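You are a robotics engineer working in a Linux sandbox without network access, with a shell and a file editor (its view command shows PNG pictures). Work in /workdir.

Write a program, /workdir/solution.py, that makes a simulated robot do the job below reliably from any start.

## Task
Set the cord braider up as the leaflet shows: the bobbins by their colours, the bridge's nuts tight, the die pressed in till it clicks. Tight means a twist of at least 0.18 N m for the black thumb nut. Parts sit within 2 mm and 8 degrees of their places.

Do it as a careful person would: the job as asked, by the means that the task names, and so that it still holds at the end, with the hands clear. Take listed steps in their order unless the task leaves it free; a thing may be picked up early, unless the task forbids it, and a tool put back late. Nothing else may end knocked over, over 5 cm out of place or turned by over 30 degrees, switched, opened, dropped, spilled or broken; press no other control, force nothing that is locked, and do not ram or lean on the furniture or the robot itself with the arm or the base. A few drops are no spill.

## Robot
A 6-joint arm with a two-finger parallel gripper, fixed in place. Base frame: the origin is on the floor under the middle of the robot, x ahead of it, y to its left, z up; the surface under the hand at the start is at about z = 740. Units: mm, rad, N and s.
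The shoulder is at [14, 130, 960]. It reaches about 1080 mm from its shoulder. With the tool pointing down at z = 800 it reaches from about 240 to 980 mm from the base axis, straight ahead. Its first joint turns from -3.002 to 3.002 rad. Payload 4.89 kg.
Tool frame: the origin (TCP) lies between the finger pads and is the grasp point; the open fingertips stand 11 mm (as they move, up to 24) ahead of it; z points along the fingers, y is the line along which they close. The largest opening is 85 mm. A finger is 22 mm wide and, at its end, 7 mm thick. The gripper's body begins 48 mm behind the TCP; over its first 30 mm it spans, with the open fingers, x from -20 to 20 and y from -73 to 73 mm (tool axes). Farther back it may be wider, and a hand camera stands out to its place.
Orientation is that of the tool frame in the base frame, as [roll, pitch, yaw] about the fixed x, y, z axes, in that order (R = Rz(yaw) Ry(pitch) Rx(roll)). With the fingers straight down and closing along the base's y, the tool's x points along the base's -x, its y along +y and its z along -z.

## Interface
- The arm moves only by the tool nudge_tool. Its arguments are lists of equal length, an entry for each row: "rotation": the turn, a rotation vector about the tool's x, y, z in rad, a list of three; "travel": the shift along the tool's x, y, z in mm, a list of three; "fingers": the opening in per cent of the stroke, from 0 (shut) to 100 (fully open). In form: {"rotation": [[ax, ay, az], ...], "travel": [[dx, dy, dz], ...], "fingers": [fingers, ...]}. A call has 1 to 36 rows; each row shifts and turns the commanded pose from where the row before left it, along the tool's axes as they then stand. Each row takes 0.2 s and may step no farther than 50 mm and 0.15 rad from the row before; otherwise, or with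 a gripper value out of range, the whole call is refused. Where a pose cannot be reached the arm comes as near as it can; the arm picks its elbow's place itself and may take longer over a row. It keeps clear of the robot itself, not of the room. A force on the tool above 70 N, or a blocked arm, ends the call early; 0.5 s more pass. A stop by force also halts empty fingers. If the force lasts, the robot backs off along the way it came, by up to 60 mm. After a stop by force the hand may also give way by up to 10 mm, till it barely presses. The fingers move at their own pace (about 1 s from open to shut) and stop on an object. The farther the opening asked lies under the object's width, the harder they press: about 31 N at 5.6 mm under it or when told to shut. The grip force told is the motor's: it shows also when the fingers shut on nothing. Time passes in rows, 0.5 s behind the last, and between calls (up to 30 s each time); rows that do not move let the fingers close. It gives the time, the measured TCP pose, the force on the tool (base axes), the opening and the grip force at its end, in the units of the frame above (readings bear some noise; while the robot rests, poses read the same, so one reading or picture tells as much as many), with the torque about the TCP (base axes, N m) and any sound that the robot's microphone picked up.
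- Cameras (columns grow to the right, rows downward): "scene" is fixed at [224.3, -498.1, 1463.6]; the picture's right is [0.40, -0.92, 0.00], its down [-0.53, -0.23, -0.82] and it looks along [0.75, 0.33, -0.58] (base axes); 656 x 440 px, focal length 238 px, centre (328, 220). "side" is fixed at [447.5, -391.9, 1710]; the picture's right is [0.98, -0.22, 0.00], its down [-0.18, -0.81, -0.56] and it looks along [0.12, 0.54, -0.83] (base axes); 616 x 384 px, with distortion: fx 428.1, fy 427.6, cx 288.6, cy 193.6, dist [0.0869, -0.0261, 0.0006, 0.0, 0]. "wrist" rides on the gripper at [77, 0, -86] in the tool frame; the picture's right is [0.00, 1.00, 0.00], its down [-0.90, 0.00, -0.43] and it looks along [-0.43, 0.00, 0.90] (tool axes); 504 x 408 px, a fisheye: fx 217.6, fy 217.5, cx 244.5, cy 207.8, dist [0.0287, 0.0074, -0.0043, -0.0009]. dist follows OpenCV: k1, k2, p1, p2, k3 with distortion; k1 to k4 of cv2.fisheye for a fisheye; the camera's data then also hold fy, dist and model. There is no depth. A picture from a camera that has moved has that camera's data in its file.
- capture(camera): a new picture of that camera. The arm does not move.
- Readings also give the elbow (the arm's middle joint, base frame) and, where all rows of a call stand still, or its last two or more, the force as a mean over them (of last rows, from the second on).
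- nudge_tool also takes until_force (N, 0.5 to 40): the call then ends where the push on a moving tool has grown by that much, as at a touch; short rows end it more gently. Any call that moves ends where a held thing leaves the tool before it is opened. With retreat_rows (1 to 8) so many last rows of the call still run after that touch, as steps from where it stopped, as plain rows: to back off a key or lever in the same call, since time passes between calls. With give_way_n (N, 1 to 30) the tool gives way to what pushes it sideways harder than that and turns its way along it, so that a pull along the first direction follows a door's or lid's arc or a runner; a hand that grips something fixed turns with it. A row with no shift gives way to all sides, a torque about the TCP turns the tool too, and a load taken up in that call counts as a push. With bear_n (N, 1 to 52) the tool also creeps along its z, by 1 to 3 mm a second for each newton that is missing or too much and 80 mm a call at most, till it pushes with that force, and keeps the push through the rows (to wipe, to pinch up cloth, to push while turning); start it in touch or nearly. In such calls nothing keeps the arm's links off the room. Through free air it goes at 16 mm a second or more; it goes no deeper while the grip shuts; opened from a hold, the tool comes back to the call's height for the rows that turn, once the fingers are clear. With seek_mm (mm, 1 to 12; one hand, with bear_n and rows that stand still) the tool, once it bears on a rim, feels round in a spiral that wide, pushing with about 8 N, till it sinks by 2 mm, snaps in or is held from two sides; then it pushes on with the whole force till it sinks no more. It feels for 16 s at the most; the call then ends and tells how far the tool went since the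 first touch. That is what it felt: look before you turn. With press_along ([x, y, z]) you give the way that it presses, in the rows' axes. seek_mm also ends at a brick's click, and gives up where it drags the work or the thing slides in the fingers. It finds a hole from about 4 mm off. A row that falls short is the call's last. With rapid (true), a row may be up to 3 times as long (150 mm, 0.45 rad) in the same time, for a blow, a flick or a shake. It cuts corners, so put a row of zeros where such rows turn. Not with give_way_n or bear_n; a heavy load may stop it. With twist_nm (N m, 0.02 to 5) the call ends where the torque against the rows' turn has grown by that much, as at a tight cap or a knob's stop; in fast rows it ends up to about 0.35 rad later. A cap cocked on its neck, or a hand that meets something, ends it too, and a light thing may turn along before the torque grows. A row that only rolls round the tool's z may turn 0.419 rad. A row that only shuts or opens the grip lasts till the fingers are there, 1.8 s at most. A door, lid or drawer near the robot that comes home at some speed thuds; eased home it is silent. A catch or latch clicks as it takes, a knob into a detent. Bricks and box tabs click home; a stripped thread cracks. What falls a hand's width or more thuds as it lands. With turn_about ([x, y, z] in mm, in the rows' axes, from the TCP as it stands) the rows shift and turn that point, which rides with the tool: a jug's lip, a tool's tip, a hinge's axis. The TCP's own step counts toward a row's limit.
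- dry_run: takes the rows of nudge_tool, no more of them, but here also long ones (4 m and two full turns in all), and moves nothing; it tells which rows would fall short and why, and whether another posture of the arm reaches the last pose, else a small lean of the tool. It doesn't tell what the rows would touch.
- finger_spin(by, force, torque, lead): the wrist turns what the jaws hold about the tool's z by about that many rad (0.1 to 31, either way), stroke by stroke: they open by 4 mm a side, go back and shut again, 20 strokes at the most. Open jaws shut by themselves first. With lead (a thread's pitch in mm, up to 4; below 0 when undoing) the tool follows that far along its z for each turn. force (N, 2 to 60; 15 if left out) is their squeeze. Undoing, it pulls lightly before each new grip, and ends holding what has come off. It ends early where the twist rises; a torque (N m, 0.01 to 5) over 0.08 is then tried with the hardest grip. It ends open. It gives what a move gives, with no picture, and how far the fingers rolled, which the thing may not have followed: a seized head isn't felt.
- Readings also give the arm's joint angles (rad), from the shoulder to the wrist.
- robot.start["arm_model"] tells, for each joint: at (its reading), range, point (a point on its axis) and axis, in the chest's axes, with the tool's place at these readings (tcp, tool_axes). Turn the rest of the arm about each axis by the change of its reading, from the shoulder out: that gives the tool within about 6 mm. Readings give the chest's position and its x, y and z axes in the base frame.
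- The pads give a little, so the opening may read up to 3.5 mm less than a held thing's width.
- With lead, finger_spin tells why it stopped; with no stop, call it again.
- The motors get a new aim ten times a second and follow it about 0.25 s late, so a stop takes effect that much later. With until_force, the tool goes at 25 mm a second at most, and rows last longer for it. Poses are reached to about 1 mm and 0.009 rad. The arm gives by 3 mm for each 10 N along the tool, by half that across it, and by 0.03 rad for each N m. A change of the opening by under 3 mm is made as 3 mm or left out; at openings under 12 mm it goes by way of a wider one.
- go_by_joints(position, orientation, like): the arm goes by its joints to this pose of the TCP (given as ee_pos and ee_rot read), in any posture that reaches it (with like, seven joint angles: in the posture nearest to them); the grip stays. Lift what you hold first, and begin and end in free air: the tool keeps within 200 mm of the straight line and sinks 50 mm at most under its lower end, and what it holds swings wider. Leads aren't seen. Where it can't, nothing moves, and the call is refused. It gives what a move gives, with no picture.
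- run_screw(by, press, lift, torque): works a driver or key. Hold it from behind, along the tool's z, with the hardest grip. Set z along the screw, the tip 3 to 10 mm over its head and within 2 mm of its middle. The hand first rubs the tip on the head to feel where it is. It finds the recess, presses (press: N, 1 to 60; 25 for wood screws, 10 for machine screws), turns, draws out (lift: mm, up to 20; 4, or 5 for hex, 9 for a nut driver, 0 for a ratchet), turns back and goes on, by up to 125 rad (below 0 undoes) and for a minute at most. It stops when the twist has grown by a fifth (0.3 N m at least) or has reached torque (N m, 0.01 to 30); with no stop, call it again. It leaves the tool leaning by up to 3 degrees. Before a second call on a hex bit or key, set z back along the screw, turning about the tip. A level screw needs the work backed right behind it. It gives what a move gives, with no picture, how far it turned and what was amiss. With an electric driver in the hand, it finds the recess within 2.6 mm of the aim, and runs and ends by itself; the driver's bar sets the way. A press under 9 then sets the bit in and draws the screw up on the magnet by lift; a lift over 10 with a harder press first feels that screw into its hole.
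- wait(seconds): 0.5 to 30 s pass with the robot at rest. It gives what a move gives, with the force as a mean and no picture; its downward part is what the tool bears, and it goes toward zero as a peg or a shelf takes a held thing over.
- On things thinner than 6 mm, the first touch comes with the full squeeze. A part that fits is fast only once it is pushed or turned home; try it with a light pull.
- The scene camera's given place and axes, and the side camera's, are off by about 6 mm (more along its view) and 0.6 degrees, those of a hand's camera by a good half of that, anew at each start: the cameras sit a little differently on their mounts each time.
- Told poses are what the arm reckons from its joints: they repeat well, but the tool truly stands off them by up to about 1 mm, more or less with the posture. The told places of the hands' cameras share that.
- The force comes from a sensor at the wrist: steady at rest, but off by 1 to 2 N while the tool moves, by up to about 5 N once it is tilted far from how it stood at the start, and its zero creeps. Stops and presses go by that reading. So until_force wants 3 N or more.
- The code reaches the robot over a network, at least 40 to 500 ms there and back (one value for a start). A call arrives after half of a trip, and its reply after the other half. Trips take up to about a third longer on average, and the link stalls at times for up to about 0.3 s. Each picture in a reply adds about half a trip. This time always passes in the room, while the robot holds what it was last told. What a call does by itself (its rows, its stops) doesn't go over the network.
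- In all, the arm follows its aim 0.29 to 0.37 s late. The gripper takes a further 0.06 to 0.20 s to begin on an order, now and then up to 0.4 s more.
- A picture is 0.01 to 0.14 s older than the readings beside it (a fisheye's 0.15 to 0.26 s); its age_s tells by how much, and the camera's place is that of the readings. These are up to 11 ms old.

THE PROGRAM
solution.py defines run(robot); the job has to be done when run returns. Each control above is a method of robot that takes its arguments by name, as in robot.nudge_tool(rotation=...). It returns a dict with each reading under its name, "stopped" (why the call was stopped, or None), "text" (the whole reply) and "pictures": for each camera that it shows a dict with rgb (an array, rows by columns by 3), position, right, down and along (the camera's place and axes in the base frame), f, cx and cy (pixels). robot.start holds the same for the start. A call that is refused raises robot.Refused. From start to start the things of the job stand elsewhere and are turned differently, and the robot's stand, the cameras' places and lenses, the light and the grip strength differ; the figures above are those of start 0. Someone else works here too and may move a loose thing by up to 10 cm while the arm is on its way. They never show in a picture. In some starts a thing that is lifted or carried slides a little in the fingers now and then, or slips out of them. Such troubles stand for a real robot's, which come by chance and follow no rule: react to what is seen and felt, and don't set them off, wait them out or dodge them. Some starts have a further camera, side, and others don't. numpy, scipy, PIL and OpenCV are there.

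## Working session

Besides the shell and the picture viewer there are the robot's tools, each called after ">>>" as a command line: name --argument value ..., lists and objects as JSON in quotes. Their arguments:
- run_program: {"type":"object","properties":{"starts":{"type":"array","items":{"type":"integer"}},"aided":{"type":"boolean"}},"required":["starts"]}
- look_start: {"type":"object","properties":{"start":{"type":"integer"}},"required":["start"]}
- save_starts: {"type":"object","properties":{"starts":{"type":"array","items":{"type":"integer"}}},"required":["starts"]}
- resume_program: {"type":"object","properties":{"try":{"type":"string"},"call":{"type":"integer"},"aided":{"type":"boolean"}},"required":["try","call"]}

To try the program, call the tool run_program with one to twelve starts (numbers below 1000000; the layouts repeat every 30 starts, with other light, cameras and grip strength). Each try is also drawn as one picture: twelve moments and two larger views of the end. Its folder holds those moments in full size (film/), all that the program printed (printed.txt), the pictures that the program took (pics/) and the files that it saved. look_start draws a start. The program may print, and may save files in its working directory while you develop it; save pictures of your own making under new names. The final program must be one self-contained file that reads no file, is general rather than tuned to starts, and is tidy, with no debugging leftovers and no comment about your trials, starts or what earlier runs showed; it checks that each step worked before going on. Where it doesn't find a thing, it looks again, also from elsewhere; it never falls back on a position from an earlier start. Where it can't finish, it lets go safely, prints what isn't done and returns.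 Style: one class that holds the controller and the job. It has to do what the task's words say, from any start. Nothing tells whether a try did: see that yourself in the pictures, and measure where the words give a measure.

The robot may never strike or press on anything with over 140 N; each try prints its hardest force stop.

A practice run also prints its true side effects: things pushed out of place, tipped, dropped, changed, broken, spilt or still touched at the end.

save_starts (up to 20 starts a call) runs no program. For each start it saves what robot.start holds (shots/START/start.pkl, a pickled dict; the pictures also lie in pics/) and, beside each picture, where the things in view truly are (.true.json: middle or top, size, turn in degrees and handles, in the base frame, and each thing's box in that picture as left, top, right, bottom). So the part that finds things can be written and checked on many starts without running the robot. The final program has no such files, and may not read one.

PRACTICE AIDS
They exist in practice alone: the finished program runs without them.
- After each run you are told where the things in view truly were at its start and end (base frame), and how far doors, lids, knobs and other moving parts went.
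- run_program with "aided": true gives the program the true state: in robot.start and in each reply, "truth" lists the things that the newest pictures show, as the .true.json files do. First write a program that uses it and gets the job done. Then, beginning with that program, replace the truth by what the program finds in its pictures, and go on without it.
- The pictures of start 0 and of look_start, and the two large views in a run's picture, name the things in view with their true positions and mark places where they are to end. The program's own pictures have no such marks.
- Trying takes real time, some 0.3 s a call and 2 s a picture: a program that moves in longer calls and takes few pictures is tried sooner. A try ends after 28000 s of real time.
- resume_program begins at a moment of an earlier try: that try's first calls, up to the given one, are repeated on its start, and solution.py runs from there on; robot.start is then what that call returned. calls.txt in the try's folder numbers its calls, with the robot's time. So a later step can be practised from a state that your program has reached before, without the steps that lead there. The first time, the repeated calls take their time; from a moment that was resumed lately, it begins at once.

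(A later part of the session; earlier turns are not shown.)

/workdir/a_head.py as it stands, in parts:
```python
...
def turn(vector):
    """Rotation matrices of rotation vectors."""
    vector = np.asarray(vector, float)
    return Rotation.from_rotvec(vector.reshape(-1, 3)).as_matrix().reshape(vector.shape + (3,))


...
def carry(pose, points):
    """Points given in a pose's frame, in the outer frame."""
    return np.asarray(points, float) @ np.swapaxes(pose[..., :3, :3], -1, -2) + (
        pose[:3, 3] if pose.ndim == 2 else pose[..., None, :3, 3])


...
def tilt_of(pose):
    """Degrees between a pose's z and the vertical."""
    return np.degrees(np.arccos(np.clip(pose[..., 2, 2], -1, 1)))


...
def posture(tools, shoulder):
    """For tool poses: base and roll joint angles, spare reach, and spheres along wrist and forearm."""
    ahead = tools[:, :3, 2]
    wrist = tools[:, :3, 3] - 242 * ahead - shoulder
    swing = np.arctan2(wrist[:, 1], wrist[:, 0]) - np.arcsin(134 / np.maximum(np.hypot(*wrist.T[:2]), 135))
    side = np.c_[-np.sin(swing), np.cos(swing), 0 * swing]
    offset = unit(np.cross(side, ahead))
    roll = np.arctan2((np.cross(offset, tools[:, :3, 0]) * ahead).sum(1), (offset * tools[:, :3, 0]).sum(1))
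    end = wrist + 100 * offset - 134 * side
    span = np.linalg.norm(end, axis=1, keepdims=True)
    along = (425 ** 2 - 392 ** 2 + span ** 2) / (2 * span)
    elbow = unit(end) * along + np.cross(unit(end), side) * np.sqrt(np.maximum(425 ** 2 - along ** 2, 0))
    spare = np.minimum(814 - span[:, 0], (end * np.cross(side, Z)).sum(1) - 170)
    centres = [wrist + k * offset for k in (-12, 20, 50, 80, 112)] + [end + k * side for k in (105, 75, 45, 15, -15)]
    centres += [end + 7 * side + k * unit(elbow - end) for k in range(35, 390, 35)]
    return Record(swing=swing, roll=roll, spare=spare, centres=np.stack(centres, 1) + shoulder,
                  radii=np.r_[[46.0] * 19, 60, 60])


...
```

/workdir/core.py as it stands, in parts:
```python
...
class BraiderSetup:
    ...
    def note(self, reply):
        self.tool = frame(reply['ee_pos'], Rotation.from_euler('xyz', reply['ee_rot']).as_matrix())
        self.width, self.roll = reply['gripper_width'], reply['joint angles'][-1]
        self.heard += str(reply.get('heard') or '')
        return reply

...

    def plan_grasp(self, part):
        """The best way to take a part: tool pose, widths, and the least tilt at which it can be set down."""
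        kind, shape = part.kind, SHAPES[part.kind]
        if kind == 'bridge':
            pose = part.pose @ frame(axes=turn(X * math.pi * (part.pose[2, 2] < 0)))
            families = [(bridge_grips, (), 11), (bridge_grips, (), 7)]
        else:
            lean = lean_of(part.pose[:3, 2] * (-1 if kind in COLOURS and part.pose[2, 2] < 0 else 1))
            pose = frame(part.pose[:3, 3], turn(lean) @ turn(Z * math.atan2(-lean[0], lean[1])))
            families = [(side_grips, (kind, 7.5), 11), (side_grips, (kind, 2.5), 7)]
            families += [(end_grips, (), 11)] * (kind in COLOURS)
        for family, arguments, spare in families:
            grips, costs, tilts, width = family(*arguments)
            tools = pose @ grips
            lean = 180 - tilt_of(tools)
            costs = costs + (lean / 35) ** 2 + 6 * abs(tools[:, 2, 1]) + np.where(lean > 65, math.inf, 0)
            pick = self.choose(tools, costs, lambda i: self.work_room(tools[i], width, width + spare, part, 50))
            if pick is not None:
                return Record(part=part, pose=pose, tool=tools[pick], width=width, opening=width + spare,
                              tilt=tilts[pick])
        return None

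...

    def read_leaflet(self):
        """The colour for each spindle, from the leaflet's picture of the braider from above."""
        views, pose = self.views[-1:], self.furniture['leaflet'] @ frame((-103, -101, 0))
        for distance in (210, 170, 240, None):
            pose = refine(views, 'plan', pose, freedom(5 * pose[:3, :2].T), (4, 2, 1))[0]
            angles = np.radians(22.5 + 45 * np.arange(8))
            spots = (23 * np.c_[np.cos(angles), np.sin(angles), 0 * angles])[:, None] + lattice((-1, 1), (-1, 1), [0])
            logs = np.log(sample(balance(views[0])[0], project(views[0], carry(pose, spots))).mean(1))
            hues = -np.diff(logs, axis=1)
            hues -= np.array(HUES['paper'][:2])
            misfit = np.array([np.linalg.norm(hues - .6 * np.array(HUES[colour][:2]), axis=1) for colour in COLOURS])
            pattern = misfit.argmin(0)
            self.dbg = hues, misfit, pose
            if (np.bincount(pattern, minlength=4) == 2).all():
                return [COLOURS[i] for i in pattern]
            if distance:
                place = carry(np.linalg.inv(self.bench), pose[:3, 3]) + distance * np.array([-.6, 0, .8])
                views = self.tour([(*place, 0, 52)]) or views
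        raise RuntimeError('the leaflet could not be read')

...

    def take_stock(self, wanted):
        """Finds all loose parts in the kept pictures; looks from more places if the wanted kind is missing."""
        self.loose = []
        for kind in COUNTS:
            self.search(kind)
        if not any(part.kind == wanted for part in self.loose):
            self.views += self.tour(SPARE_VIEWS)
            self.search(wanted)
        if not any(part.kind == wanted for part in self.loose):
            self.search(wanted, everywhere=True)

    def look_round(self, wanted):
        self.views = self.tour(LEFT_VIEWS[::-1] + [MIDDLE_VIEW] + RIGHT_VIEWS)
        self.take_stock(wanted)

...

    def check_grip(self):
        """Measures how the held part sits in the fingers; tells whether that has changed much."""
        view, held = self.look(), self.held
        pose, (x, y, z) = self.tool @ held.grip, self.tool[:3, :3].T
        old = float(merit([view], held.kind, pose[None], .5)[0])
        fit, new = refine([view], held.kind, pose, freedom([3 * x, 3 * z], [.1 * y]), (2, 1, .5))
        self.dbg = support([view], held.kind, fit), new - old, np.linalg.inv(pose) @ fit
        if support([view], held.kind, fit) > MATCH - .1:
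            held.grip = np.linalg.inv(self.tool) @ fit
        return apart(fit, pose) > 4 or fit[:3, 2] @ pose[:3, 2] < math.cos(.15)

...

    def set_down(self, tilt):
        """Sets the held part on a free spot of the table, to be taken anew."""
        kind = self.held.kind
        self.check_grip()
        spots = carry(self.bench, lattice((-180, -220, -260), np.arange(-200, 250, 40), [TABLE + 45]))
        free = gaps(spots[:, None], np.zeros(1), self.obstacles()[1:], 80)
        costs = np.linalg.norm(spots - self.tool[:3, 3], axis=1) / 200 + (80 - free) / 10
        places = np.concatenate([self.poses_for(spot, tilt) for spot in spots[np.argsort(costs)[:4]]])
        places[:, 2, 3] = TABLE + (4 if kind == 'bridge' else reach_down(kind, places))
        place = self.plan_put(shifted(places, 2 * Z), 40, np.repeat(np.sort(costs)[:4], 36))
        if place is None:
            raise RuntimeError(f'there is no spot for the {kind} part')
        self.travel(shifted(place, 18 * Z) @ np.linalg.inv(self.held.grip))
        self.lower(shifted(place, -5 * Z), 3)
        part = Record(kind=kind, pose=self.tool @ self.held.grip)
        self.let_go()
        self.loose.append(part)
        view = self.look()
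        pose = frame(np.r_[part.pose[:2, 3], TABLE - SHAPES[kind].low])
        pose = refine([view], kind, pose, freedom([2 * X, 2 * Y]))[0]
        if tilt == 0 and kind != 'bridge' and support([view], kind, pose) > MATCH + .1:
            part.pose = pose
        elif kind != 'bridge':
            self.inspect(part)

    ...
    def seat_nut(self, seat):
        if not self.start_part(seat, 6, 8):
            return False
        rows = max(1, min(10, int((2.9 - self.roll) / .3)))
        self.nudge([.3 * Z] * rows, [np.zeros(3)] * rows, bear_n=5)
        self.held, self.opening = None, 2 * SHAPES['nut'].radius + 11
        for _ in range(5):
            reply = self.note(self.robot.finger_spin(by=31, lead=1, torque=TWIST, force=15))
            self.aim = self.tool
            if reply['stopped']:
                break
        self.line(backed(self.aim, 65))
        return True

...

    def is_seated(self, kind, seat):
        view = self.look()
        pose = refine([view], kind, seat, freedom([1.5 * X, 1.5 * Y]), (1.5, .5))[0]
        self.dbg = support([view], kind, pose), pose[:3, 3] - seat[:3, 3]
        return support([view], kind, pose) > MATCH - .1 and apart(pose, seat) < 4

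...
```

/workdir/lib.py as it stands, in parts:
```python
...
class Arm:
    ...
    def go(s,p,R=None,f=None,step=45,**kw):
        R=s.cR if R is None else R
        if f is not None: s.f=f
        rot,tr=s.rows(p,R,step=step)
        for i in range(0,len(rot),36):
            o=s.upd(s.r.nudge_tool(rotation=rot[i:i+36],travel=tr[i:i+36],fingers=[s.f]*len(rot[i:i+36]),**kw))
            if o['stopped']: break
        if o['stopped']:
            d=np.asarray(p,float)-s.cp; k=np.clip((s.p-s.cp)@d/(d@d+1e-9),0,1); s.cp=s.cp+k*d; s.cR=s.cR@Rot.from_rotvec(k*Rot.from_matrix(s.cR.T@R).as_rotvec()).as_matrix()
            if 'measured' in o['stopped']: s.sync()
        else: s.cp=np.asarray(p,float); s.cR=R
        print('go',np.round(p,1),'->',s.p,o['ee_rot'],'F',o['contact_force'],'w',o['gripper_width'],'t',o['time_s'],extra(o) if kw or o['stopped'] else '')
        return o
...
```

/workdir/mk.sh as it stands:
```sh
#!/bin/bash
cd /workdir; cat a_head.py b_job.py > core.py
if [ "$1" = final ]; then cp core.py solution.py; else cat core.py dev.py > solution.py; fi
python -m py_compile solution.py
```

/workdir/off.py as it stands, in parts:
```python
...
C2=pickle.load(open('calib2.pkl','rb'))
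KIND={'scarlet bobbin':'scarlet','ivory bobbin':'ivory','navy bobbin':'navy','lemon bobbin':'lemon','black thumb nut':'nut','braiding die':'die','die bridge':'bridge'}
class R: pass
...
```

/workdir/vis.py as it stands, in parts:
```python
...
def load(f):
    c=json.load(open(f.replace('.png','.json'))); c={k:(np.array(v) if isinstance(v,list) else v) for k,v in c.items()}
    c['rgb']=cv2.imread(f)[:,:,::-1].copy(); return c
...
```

View /workdir/start0/pics/000_scene.png

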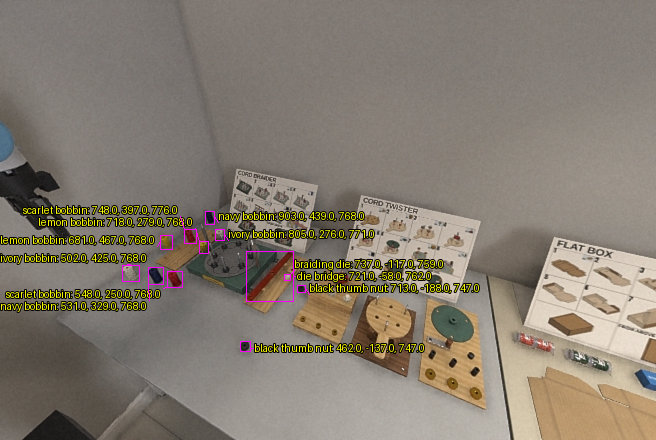

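```bash
cd /workdir && cat > dev.py <<'EOF'


# ======== development logging only
import pickle, time as _time, traceback
np.set_printoptions(suppress=True, precision=2, linewidth=220)
_KIND={'scarlet bobbin':'scarlet','ivory bobbin':'ivory','navy bobbin':'navy','lemon bobbin':'lemon','black thumb nut':'nut','braiding die':'die','die bridge':'bridge'}
class _Spy:
    def __init__(self, robot):
        self._r=robot; self.start=robot.start; self.Refused=robot.Refused; self.n=0; self.t=0; self.truth=robot.start.get('truth'); self.f=open('log.txt','w')
    def log(self,*a):
        print(f'[{self.n} {self.t:.0f}s]',*a,file=self.f,flush=True)
    def __getattr__(self,name):
        fn=getattr(self._r,name)
        def call(**k):
            self.n+=1
            try: r=fn(**k)
            except self.Refused as e:
                self.log('   REFUSED',name,e); raise
            self.t=r.get('time_s',self.t)
            if r.get('truth'): self.truth=r['truth']
            o={a:b for a,b in k.items() if a not in('rotation','travel','fingers')}
            if name not in('capture','wait') or r.get('heard'):
                self.log('     .',name[:6],len(k.get('travel',[])),k.get('fingers',[''])[0] if 'fingers' in k else '',o or '','pos',np.array(r['ee_pos']),'F',np.array(r['contact_force']),'Tz',r['ft_torque'][2],'w',r['gripper_width'],'q6',r['joint angles'][-1],r.get('stopped') or '',('HEARD '+str(r['heard'])) if r.get('heard') else '', r['text'][:400].replace('\n',' | ') if name=='finger_spin' or 'seek_mm' in k else '')
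            return r
        return call
def _short(j,x):
    if isinstance(x,np.ndarray) and x.shape==(4,4):
        return f'{carry(np.linalg.inv(j.bench),x[:3,3]).round(1) if j.bench is not None else x[:3,3]}T{tilt_of(x):.0f}'
    if isinstance(x,Record):
        return '{'+' '.join(f'{a}={_short(j,b)}' for a,b in vars(x).items() if a in('kind','pose','tool','width','tilt'))+'}'
    if isinstance(x,(tuple,list)): return '('+', '.join(_short(j,y) for y in x[:8])+')'
    if isinstance(x,float): return f'{x:.2f}'
    if isinstance(x,np.ndarray): return str(x.round(2)) if x.size<10 else f'arr{x.shape}'
    return str(x)
class Dev(BraiderSetup):
    def __init__(self,robot):
        self.shots=[]; self.stack=[]; super().__init__(robot)
    def tr(self,kind,pose):
        c=[t for t in (self.robot.truth or []) if _KIND.get(t['name'])==kind]
        if not c: return ''
        t=min(c,key=lambda t:np.linalg.norm(np.array(t['centre'])-pose[:3,3]))
        return f"ERR{pose[:3,3]-np.array(t['centre'])} T{tilt_of(pose):.0f}/{t['tilt']}"
    def look(self):
        v=super().look()
        self.shots.append(dict(n=self.robot.n,tag='/'.join(self.stack),rgb=v.rgb.astype(np.uint8),told=v.told,tool=v.tool,width=self.width,lens=(v.f,v.fy,v.cx,v.cy,v.dist),truth=self.robot.truth,
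            held=self.held and (self.held.kind,self.held.grip.copy()),loose=[(p.kind,p.pose.copy()) for p in self.loose],seated=[(p.kind,p.pose.copy()) for p in self.seated]))
        return v
    def dump(self):
        pickle.dump(dict(shots=self.shots,bench=self.bench,mount=self.mount,cast=self.cast,furniture=self.furniture,shoulder=self.shoulder),open('shots.pkl','wb'))
def _wrap(name):
    base=getattr(BraiderSetup,name)
    def f(self,*a,**k):
        self.stack.append(name); self.dbg=None; c=_time.process_time(); ind=' '*len(self.stack)
        if name in('fit','recover','look_round','set_down'): self.robot.log(ind+'>>',name,_short(self,a))
        try:
            r=base(self,*a,**k); x=''
            if name=='check_grip' and self.held: x=self.tr(self.held.kind,self.tool@self.held.grip)
            if name=='inspect': x=_short(self,a[0])+self.tr(a[0].kind,a[0].pose)
            if name=='plan_grasp' and r: x=self.tr(r.part.kind,r.pose)
            if name=='is_seated': x=self.tr(a[0],a[1])
            if name=='take_stock': x=' '.join(f'\n      {_short(self,p)} {getattr(p,"match",0):.2f} {self.tr(p.kind,p.pose)}' for p in self.loose)
            self.robot.log(ind+name,'->',_short(self,r),x,'' if self.dbg is None or name=='read_leaflet' else 'dbg '+_short(self,tuple(d if getattr(d,'shape',0)!=(4,4) else np.r_[d[:3,3],np.degrees(Rotation.from_matrix(d[:3,:3]).as_rotvec())] for d in self.dbg)),f'cpu{_time.process_time()-c:.0f}')
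            self.dbg=None
            if name=='fit': self.dump()
            return r
        except RuntimeError as e:
            self.robot.log(ind+name,'RAISED',e,_short(self,self.dbg) if self.dbg is not None else ''); self.dbg=None; raise
        finally: self.stack.pop()
    setattr(Dev,name,f)
for _n in 'find_braider find_furniture read_leaflet take_stock look_round inspect pick plan_grasp check_grip lower set_down hover feel_in seat_bobbin seat_bridge seat_nut seat_die is_seated recover fit make_way final_check'.split():
    if hasattr(BraiderSetup,_n): _wrap(_n)
def run(robot):
    j=Dev(_Spy(robot))
    try: j.run()
    except Exception: print(traceback.format_exc()[-900:]); j.robot.log(traceback.format_exc())
    j.dump(); print('calls',j.robot.n,'time',j.robot.t)
EOF
./mk.sh; python - <<'EOF'
import pickle
d=pickle.load(open('/workdir/shots/0/start.pkl','rb')); print(d.keys())
EOF
```

```text
dict_keys(['stopped', 'text', 'time_s', 'ee_pos', 'ee_rot', 'contact_force', 'ft_torque', 'gripper_width', 'grip_force', 'joint angles', 'elbow', 'chest position', 'chest axes', 'pictures', 'arm_model'])
```

>>> run_program --starts '[4,14,24,0]' --aided true

```text
start 4: the program ran to its end; ended at 939 s after 388 calls; force stops 0; side effects: none; picture: runs/018_start4/film.png
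truly, at the start (base frame, mm): scarlet bobbin middle [216.0, 691.0, 776.0], turned -127.0 degrees; ivory bobbin middle [90.0, 586.0, 768.0], turned -61.0 degrees; navy bobbin middle [229.0, 808.0, 776.0], turned 136.0 degrees; lemon bobbin middle [237.0, 627.0, 768.0], turned -119.0 degrees; ivory bobbin middle [300.0, 787.0, 776.0], turned 97.0 degrees; scarlet bobbin middle [181.0, 780.0, 776.0], turned -41.0 degrees; lemon bobbin middle [169.0, 713.0, 776.0], turned 45.0 degrees; navy bobbin middle [179.0, 521.0, 768.0], turned 171.0 degrees; die bridge middle [510.0, 435.0, 762.0], turned 46.0 degrees; black thumb nut middle [480.0, 324.0, 755.0], turned -44.0 degrees; black thumb nut middle [569.0, 328.0, 747.0], turned 58.0 degrees; braiding die middle [699.0, 430.0, 749.0], turned -109.0 degrees; pinion spindle middle [649.0, 288.0, 775.0], turned -45.0 degrees; brass bush middle [571.0, 211.0, 754.0], turned -45.0 degrees; pinion spindle middle [688.0, 250.0, 775.0], turned -45.0 degrees; brass bush middle [610.0, 172.0, 754.0], turned -45.0 degrees
truly, at the end (base frame, mm): scarlet bobbin middle [315.0, 533.0, 820.0], turned -122.0 degrees; ivory bobbin middle [452.0, 589.0, 820.0], turned -61.0 degrees; navy bobbin middle [412.0, 492.0, 820.0], turned 161.0 degrees; lemon bobbin middle [356.0, 629.0, 820.0], turned -125.0 degrees; ivory bobbin middle [316.0, 589.0, 820.0], turned 53.0 degrees; scarlet bobbin middle [453.0, 532.0, 820.0], turned -66.0 degrees; lemon bobbin middle [356.0, 492.0, 820.0], turned 40.0 degrees; navy bobbin middle [412.0, 629.0, 820.0], turned -179.0 degrees; die bridge middle [385.0, 561.0, 894.0], turned 135.0 degrees; black thumb nut middle [469.0, 476.0, 905.0], turned -77.0 degrees; black thumb nut middle [299.0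, 646.0, 905.0], turned 25.0 degrees; braiding die middle [369.0, 265.0, 749.0], turned -116.0 degrees; brass bush middle [571.0, 211.0, 754.0], turned -45.0 degrees; bridge board middle [529.0, 416.0, 749.0], turned -44.0 degrees; brass bush middle [610.0, 172.0, 754.0], turned -45.0 degrees; pinion spindle middle [649.0, 288.0, 775.0], turned -45.0 degrees
Stopped: the die part could not be fitted. Not fitted: die.
calls 388 time 939.2

start 14: the program ran to its end; ended at 1104 s after 460 calls; force stops 0; side effects: none; picture: runs/018_start14/film.png
truly, at the start (base frame, mm): scarlet bobbin middle [718.0, -318.0, 776.0], turned -135.0 degrees; ivory bobbin middle [576.0, -195.0, 768.0], turned -175.0 degrees; navy bobbin middle [849.0, -405.0, 776.0], turned 19.0 degrees; lemon bobbin middle [715.0, -392.0, 768.0], turned -39.0 degrees; ivory bobbin middle [790.0, -478.0, 768.0], turned 28.0 degrees; scarlet bobbin middle [804.0, -243.0, 768.0], turned -44.0 degrees; lemon bobbin middle [689.0, -159.0, 768.0], turned -148.0 degrees; navy bobbin middle [458.0, -309.0, 768.0], turned -161.0 degrees; die bridge middle [459.0, -627.0, 762.0], turned -45.0 degrees; black thumb nut middle [333.0, -561.0, 755.0], turned 149.0 degrees; black thumb nut middle [295.0, -632.0, 747.0], turned -134.0 degrees; braiding die middle [426.0, -735.0, 749.0], turned -85.0 degrees
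truly, at the end (base frame, mm): scarlet bobbin middle [567.0, -422.0, 820.0], turned -140.0 degrees; ivory bobbin middle [625.0, -558.0, 820.0], turned -165.0 degrees; navy bobbin middle [664.0, -519.0, 820.0], turned 17.0 degrees; lemon bobbin middle [664.0, -462.0, 820.0], turned 99.0 degrees; ivory bobbin middle [625.0, -422.0, 820.0], turned 33.0 degrees; scarlet bobbin middle [567.0, -559.0, 820.0], turned -49.0 degrees; lemon bobbin middle [528.0, -462.0, 820.0], turned -127.0 degrees; navy bobbin middle [527.0, -518.0, 820.0], turned 138.0 degrees; die bridge middle [596.0, -490.0, 894.0], turned -135.0 degrees; black thumb nut middle [511.0, -575.0, 905.0], turned 125.0 degrees; black thumb nut middle [681.0, -405.0, 905.0], turned -157.0 degrees; braiding die middle [441.0, -334.0, 749.0], turned -86.0 degrees; bridge board middle [440.0, -646.0, 749.0], turned -135.0 degrees; bobbin board middle [764.0, -319.0, 751.0], turned -135.0 degrees; brass bush middle [246.0, -677.0, 754.0], turned -135.0 degrees; pinion spindle middle [324.0, -755.0, 775.0], turned -135.0 degrees
Trying again: the lemon part is not in the fingers
Trying again: the lemon part is not in the fingers
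Stopped: the die part could not be fitted. Not fitted: die.
calls 460 time 1103.6

start 24: the program ran to its end; ended at 790 s after 420 calls; force stops 0; side effects: none; picture: runs/018_start24/film.png
truly, at the start (base frame, mm): scarlet bobbin middle [258.0, 608.0, 768.0], turned 25.0 degrees; ivory bobbin middle [27.0, 717.0, 768.0], turned -86.0 degrees; navy bobbin middle [238.0, 952.0, 776.0], turned -10.0 degrees; lemon bobbin middle [232.0, 874.0, 776.0], turned 98.0 degrees; ivory bobbin middle [318.0, 929.0, 776.0], turned 170.0 degrees; scarlet bobbin middle [192.0, 914.0, 776.0], turned 43.0 degrees; lemon bobbin middle [144.0, 871.0, 776.0], turned 120.0 degrees; navy bobbin middle [224.0, 678.0, 768.0], turned 137.0 degrees; die bridge middle [520.0, 566.0, 762.0], turned 45.0 degrees; black thumb nut middle [458.0, 350.0, 747.0], turned -124.0 degrees; black thumb nut middle [594.0, 492.0, 747.0], turned -178.0 degrees; braiding die middle [668.0, 541.0, 749.0], turned -29.0 degrees; brass bush middle [571.0, 352.0, 754.0], turned -45.0 degrees
truly, at the end (base frame, mm): scarlet bobbin middle [316.0, 674.0, 820.0], turned 25.0 degrees; ivory bobbin middle [424.0, 690.0, 795.0], turned -30.0 degrees; navy bobbin middle [238.0, 952.0, 776.0], turned -10.0 degrees; lemon bobbin middle [232.0, 874.0, 776.0], turned 99.0 degrees; ivory bobbin middle [316.0, 730.0, 820.0], turned 169.0 degrees; scarlet bobbin middle [452.0, 674.0, 820.0], turned 25.0 degrees; lemon bobbin middle [144.0, 871.0, 776.0], turned 120.0 degrees; navy bobbin middle [224.0, 678.0, 768.0], turned 137.0 degrees; die bridge middle [520.0, 566.0, 762.0], turned 45.0 degrees; black thumb nut middle [458.0, 350.0, 747.0], turned -124.0 degrees; black thumb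 nut middle [594.0, 492.0, 747.0], turned -178.0 degrees; braiding die middle [668.0, 541.0, 749.0], turned -29.0 degrees; braider leaflet middle [564.0, 907.0, 873.0], turned -45.0 degrees; bridge board middle [540.0, 547.0, 749.0], turned -45.0 degrees; pinion spindle middle [649.0, 430.0, 775.0], turned -45.0 degrees; bobbin board middle [212.0, 870.0, 751.0], turned -45.0 degrees
Trying again: the scarlet part is not where it was
Trying again: the ivory part is not in the fingers
Trying again: the hand has no room at the ivory part
Trying again: the hand has no room at the ivory part
Trying again: the hand has no room at the ivory part
Trying again: the hand has no room at the ivory part
Trying again: the hand has no room at the ivory part
Trying again: the hand has no room at the ivory part
Trying again: the hand has no room at the ivory part
Stopped: the ivory part could not be fitted. Not fitted: ivory, navy, navy, lemon, lemon, bridge, nut, nut, die.
calls 420 time 789.6

start 0: the program ran to its end; ended at 1171 s after 550 calls; force stops 0; side effects: none; picture: runs/018_start0/film.png
truly, at the start (base frame, mm): scarlet bobbin middle [548.0, 250.0, 768.0], turned -18.0 degrees; ivory bobbin middle [502.0, 425.0, 768.0], turned -148.0 degrees; navy bobbin middle [903.0, 439.0, 768.0], turned 10.0 degrees; lemon bobbin middle [718.0, 279.0, 768.0], turned -92.0 degrees; ivory bobbin middle [805.0, 276.0, 771.0], turned -166.0 degrees; scarlet bobbin middle [748.0, 397.0, 776.0], turned -90.0 degrees; lemon bobbin middle [681.0, 467.0, 768.0], turned 76.0 degrees; navy bobbin middle [531.0, 329.0, 768.0], turned 101.0 degrees; die bridge middle [721.0, -58.0, 762.0], turned -3.0 degrees; black thumb nut middle [462.0, -137.0, 747.0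], turned 93.0 degrees; black thumb nut middle [713.0, -188.0, 747.0], turned 122.0 degrees; braiding die middle [737.0, -117.0, 759.0], turned -86.0 degrees
truly, at the end (base frame, mm): scarlet bobbin middle [650.0, 153.0, 820.0], turned -13.0 degrees; ivory bobbin middle [787.0, 96.0, 820.0], turned -111.0 degrees; navy bobbin middle [787.0, 153.0, 820.0], turned 11.0 degrees; lemon bobbin middle [746.0, 193.0, 820.0], turned 128.0 degrees; ivory bobbin middle [690.0, 194.0, 820.0], turned -166.0 degrees; scarlet bobbin middle [746.0, 56.0, 820.0], turned -73.0 degrees; lemon bobbin middle [650.0, 97.0, 820.0], turned 36.0 degrees; navy bobbin middle [690.0, 57.0, 820.0], turned -122.0 degrees; die bridge middle [718.0, 125.0, 894.0], turned -90.0 degrees; black thumb nut middle [718.0, 245.0, 905.0], turned 76.0 degrees; black thumb nut middle [718.0, 5.0, 905.0], turned 96.0 degrees; braiding die middle [718.0, 125.0, 901.0], turned -107.0 degrees; bridge board middle [719.0, -85.0, 749.0], turned -93.0 degrees; braider leaflet middle [978.0, 104.0, 873.0], turned -89.0 degrees; bobbin board middle [715.0, 365.0, 751.0], turned -90.0 degrees; pinion spindle middle [713.0, -255.0, 775.0], turned -90.0 degrees
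Trying again: the ivory part is not in the fingers
Trying again: the navy part is not in the fingers
Trying again: no navy part was found
The braider is set up.
calls 550 time 1170.6
```

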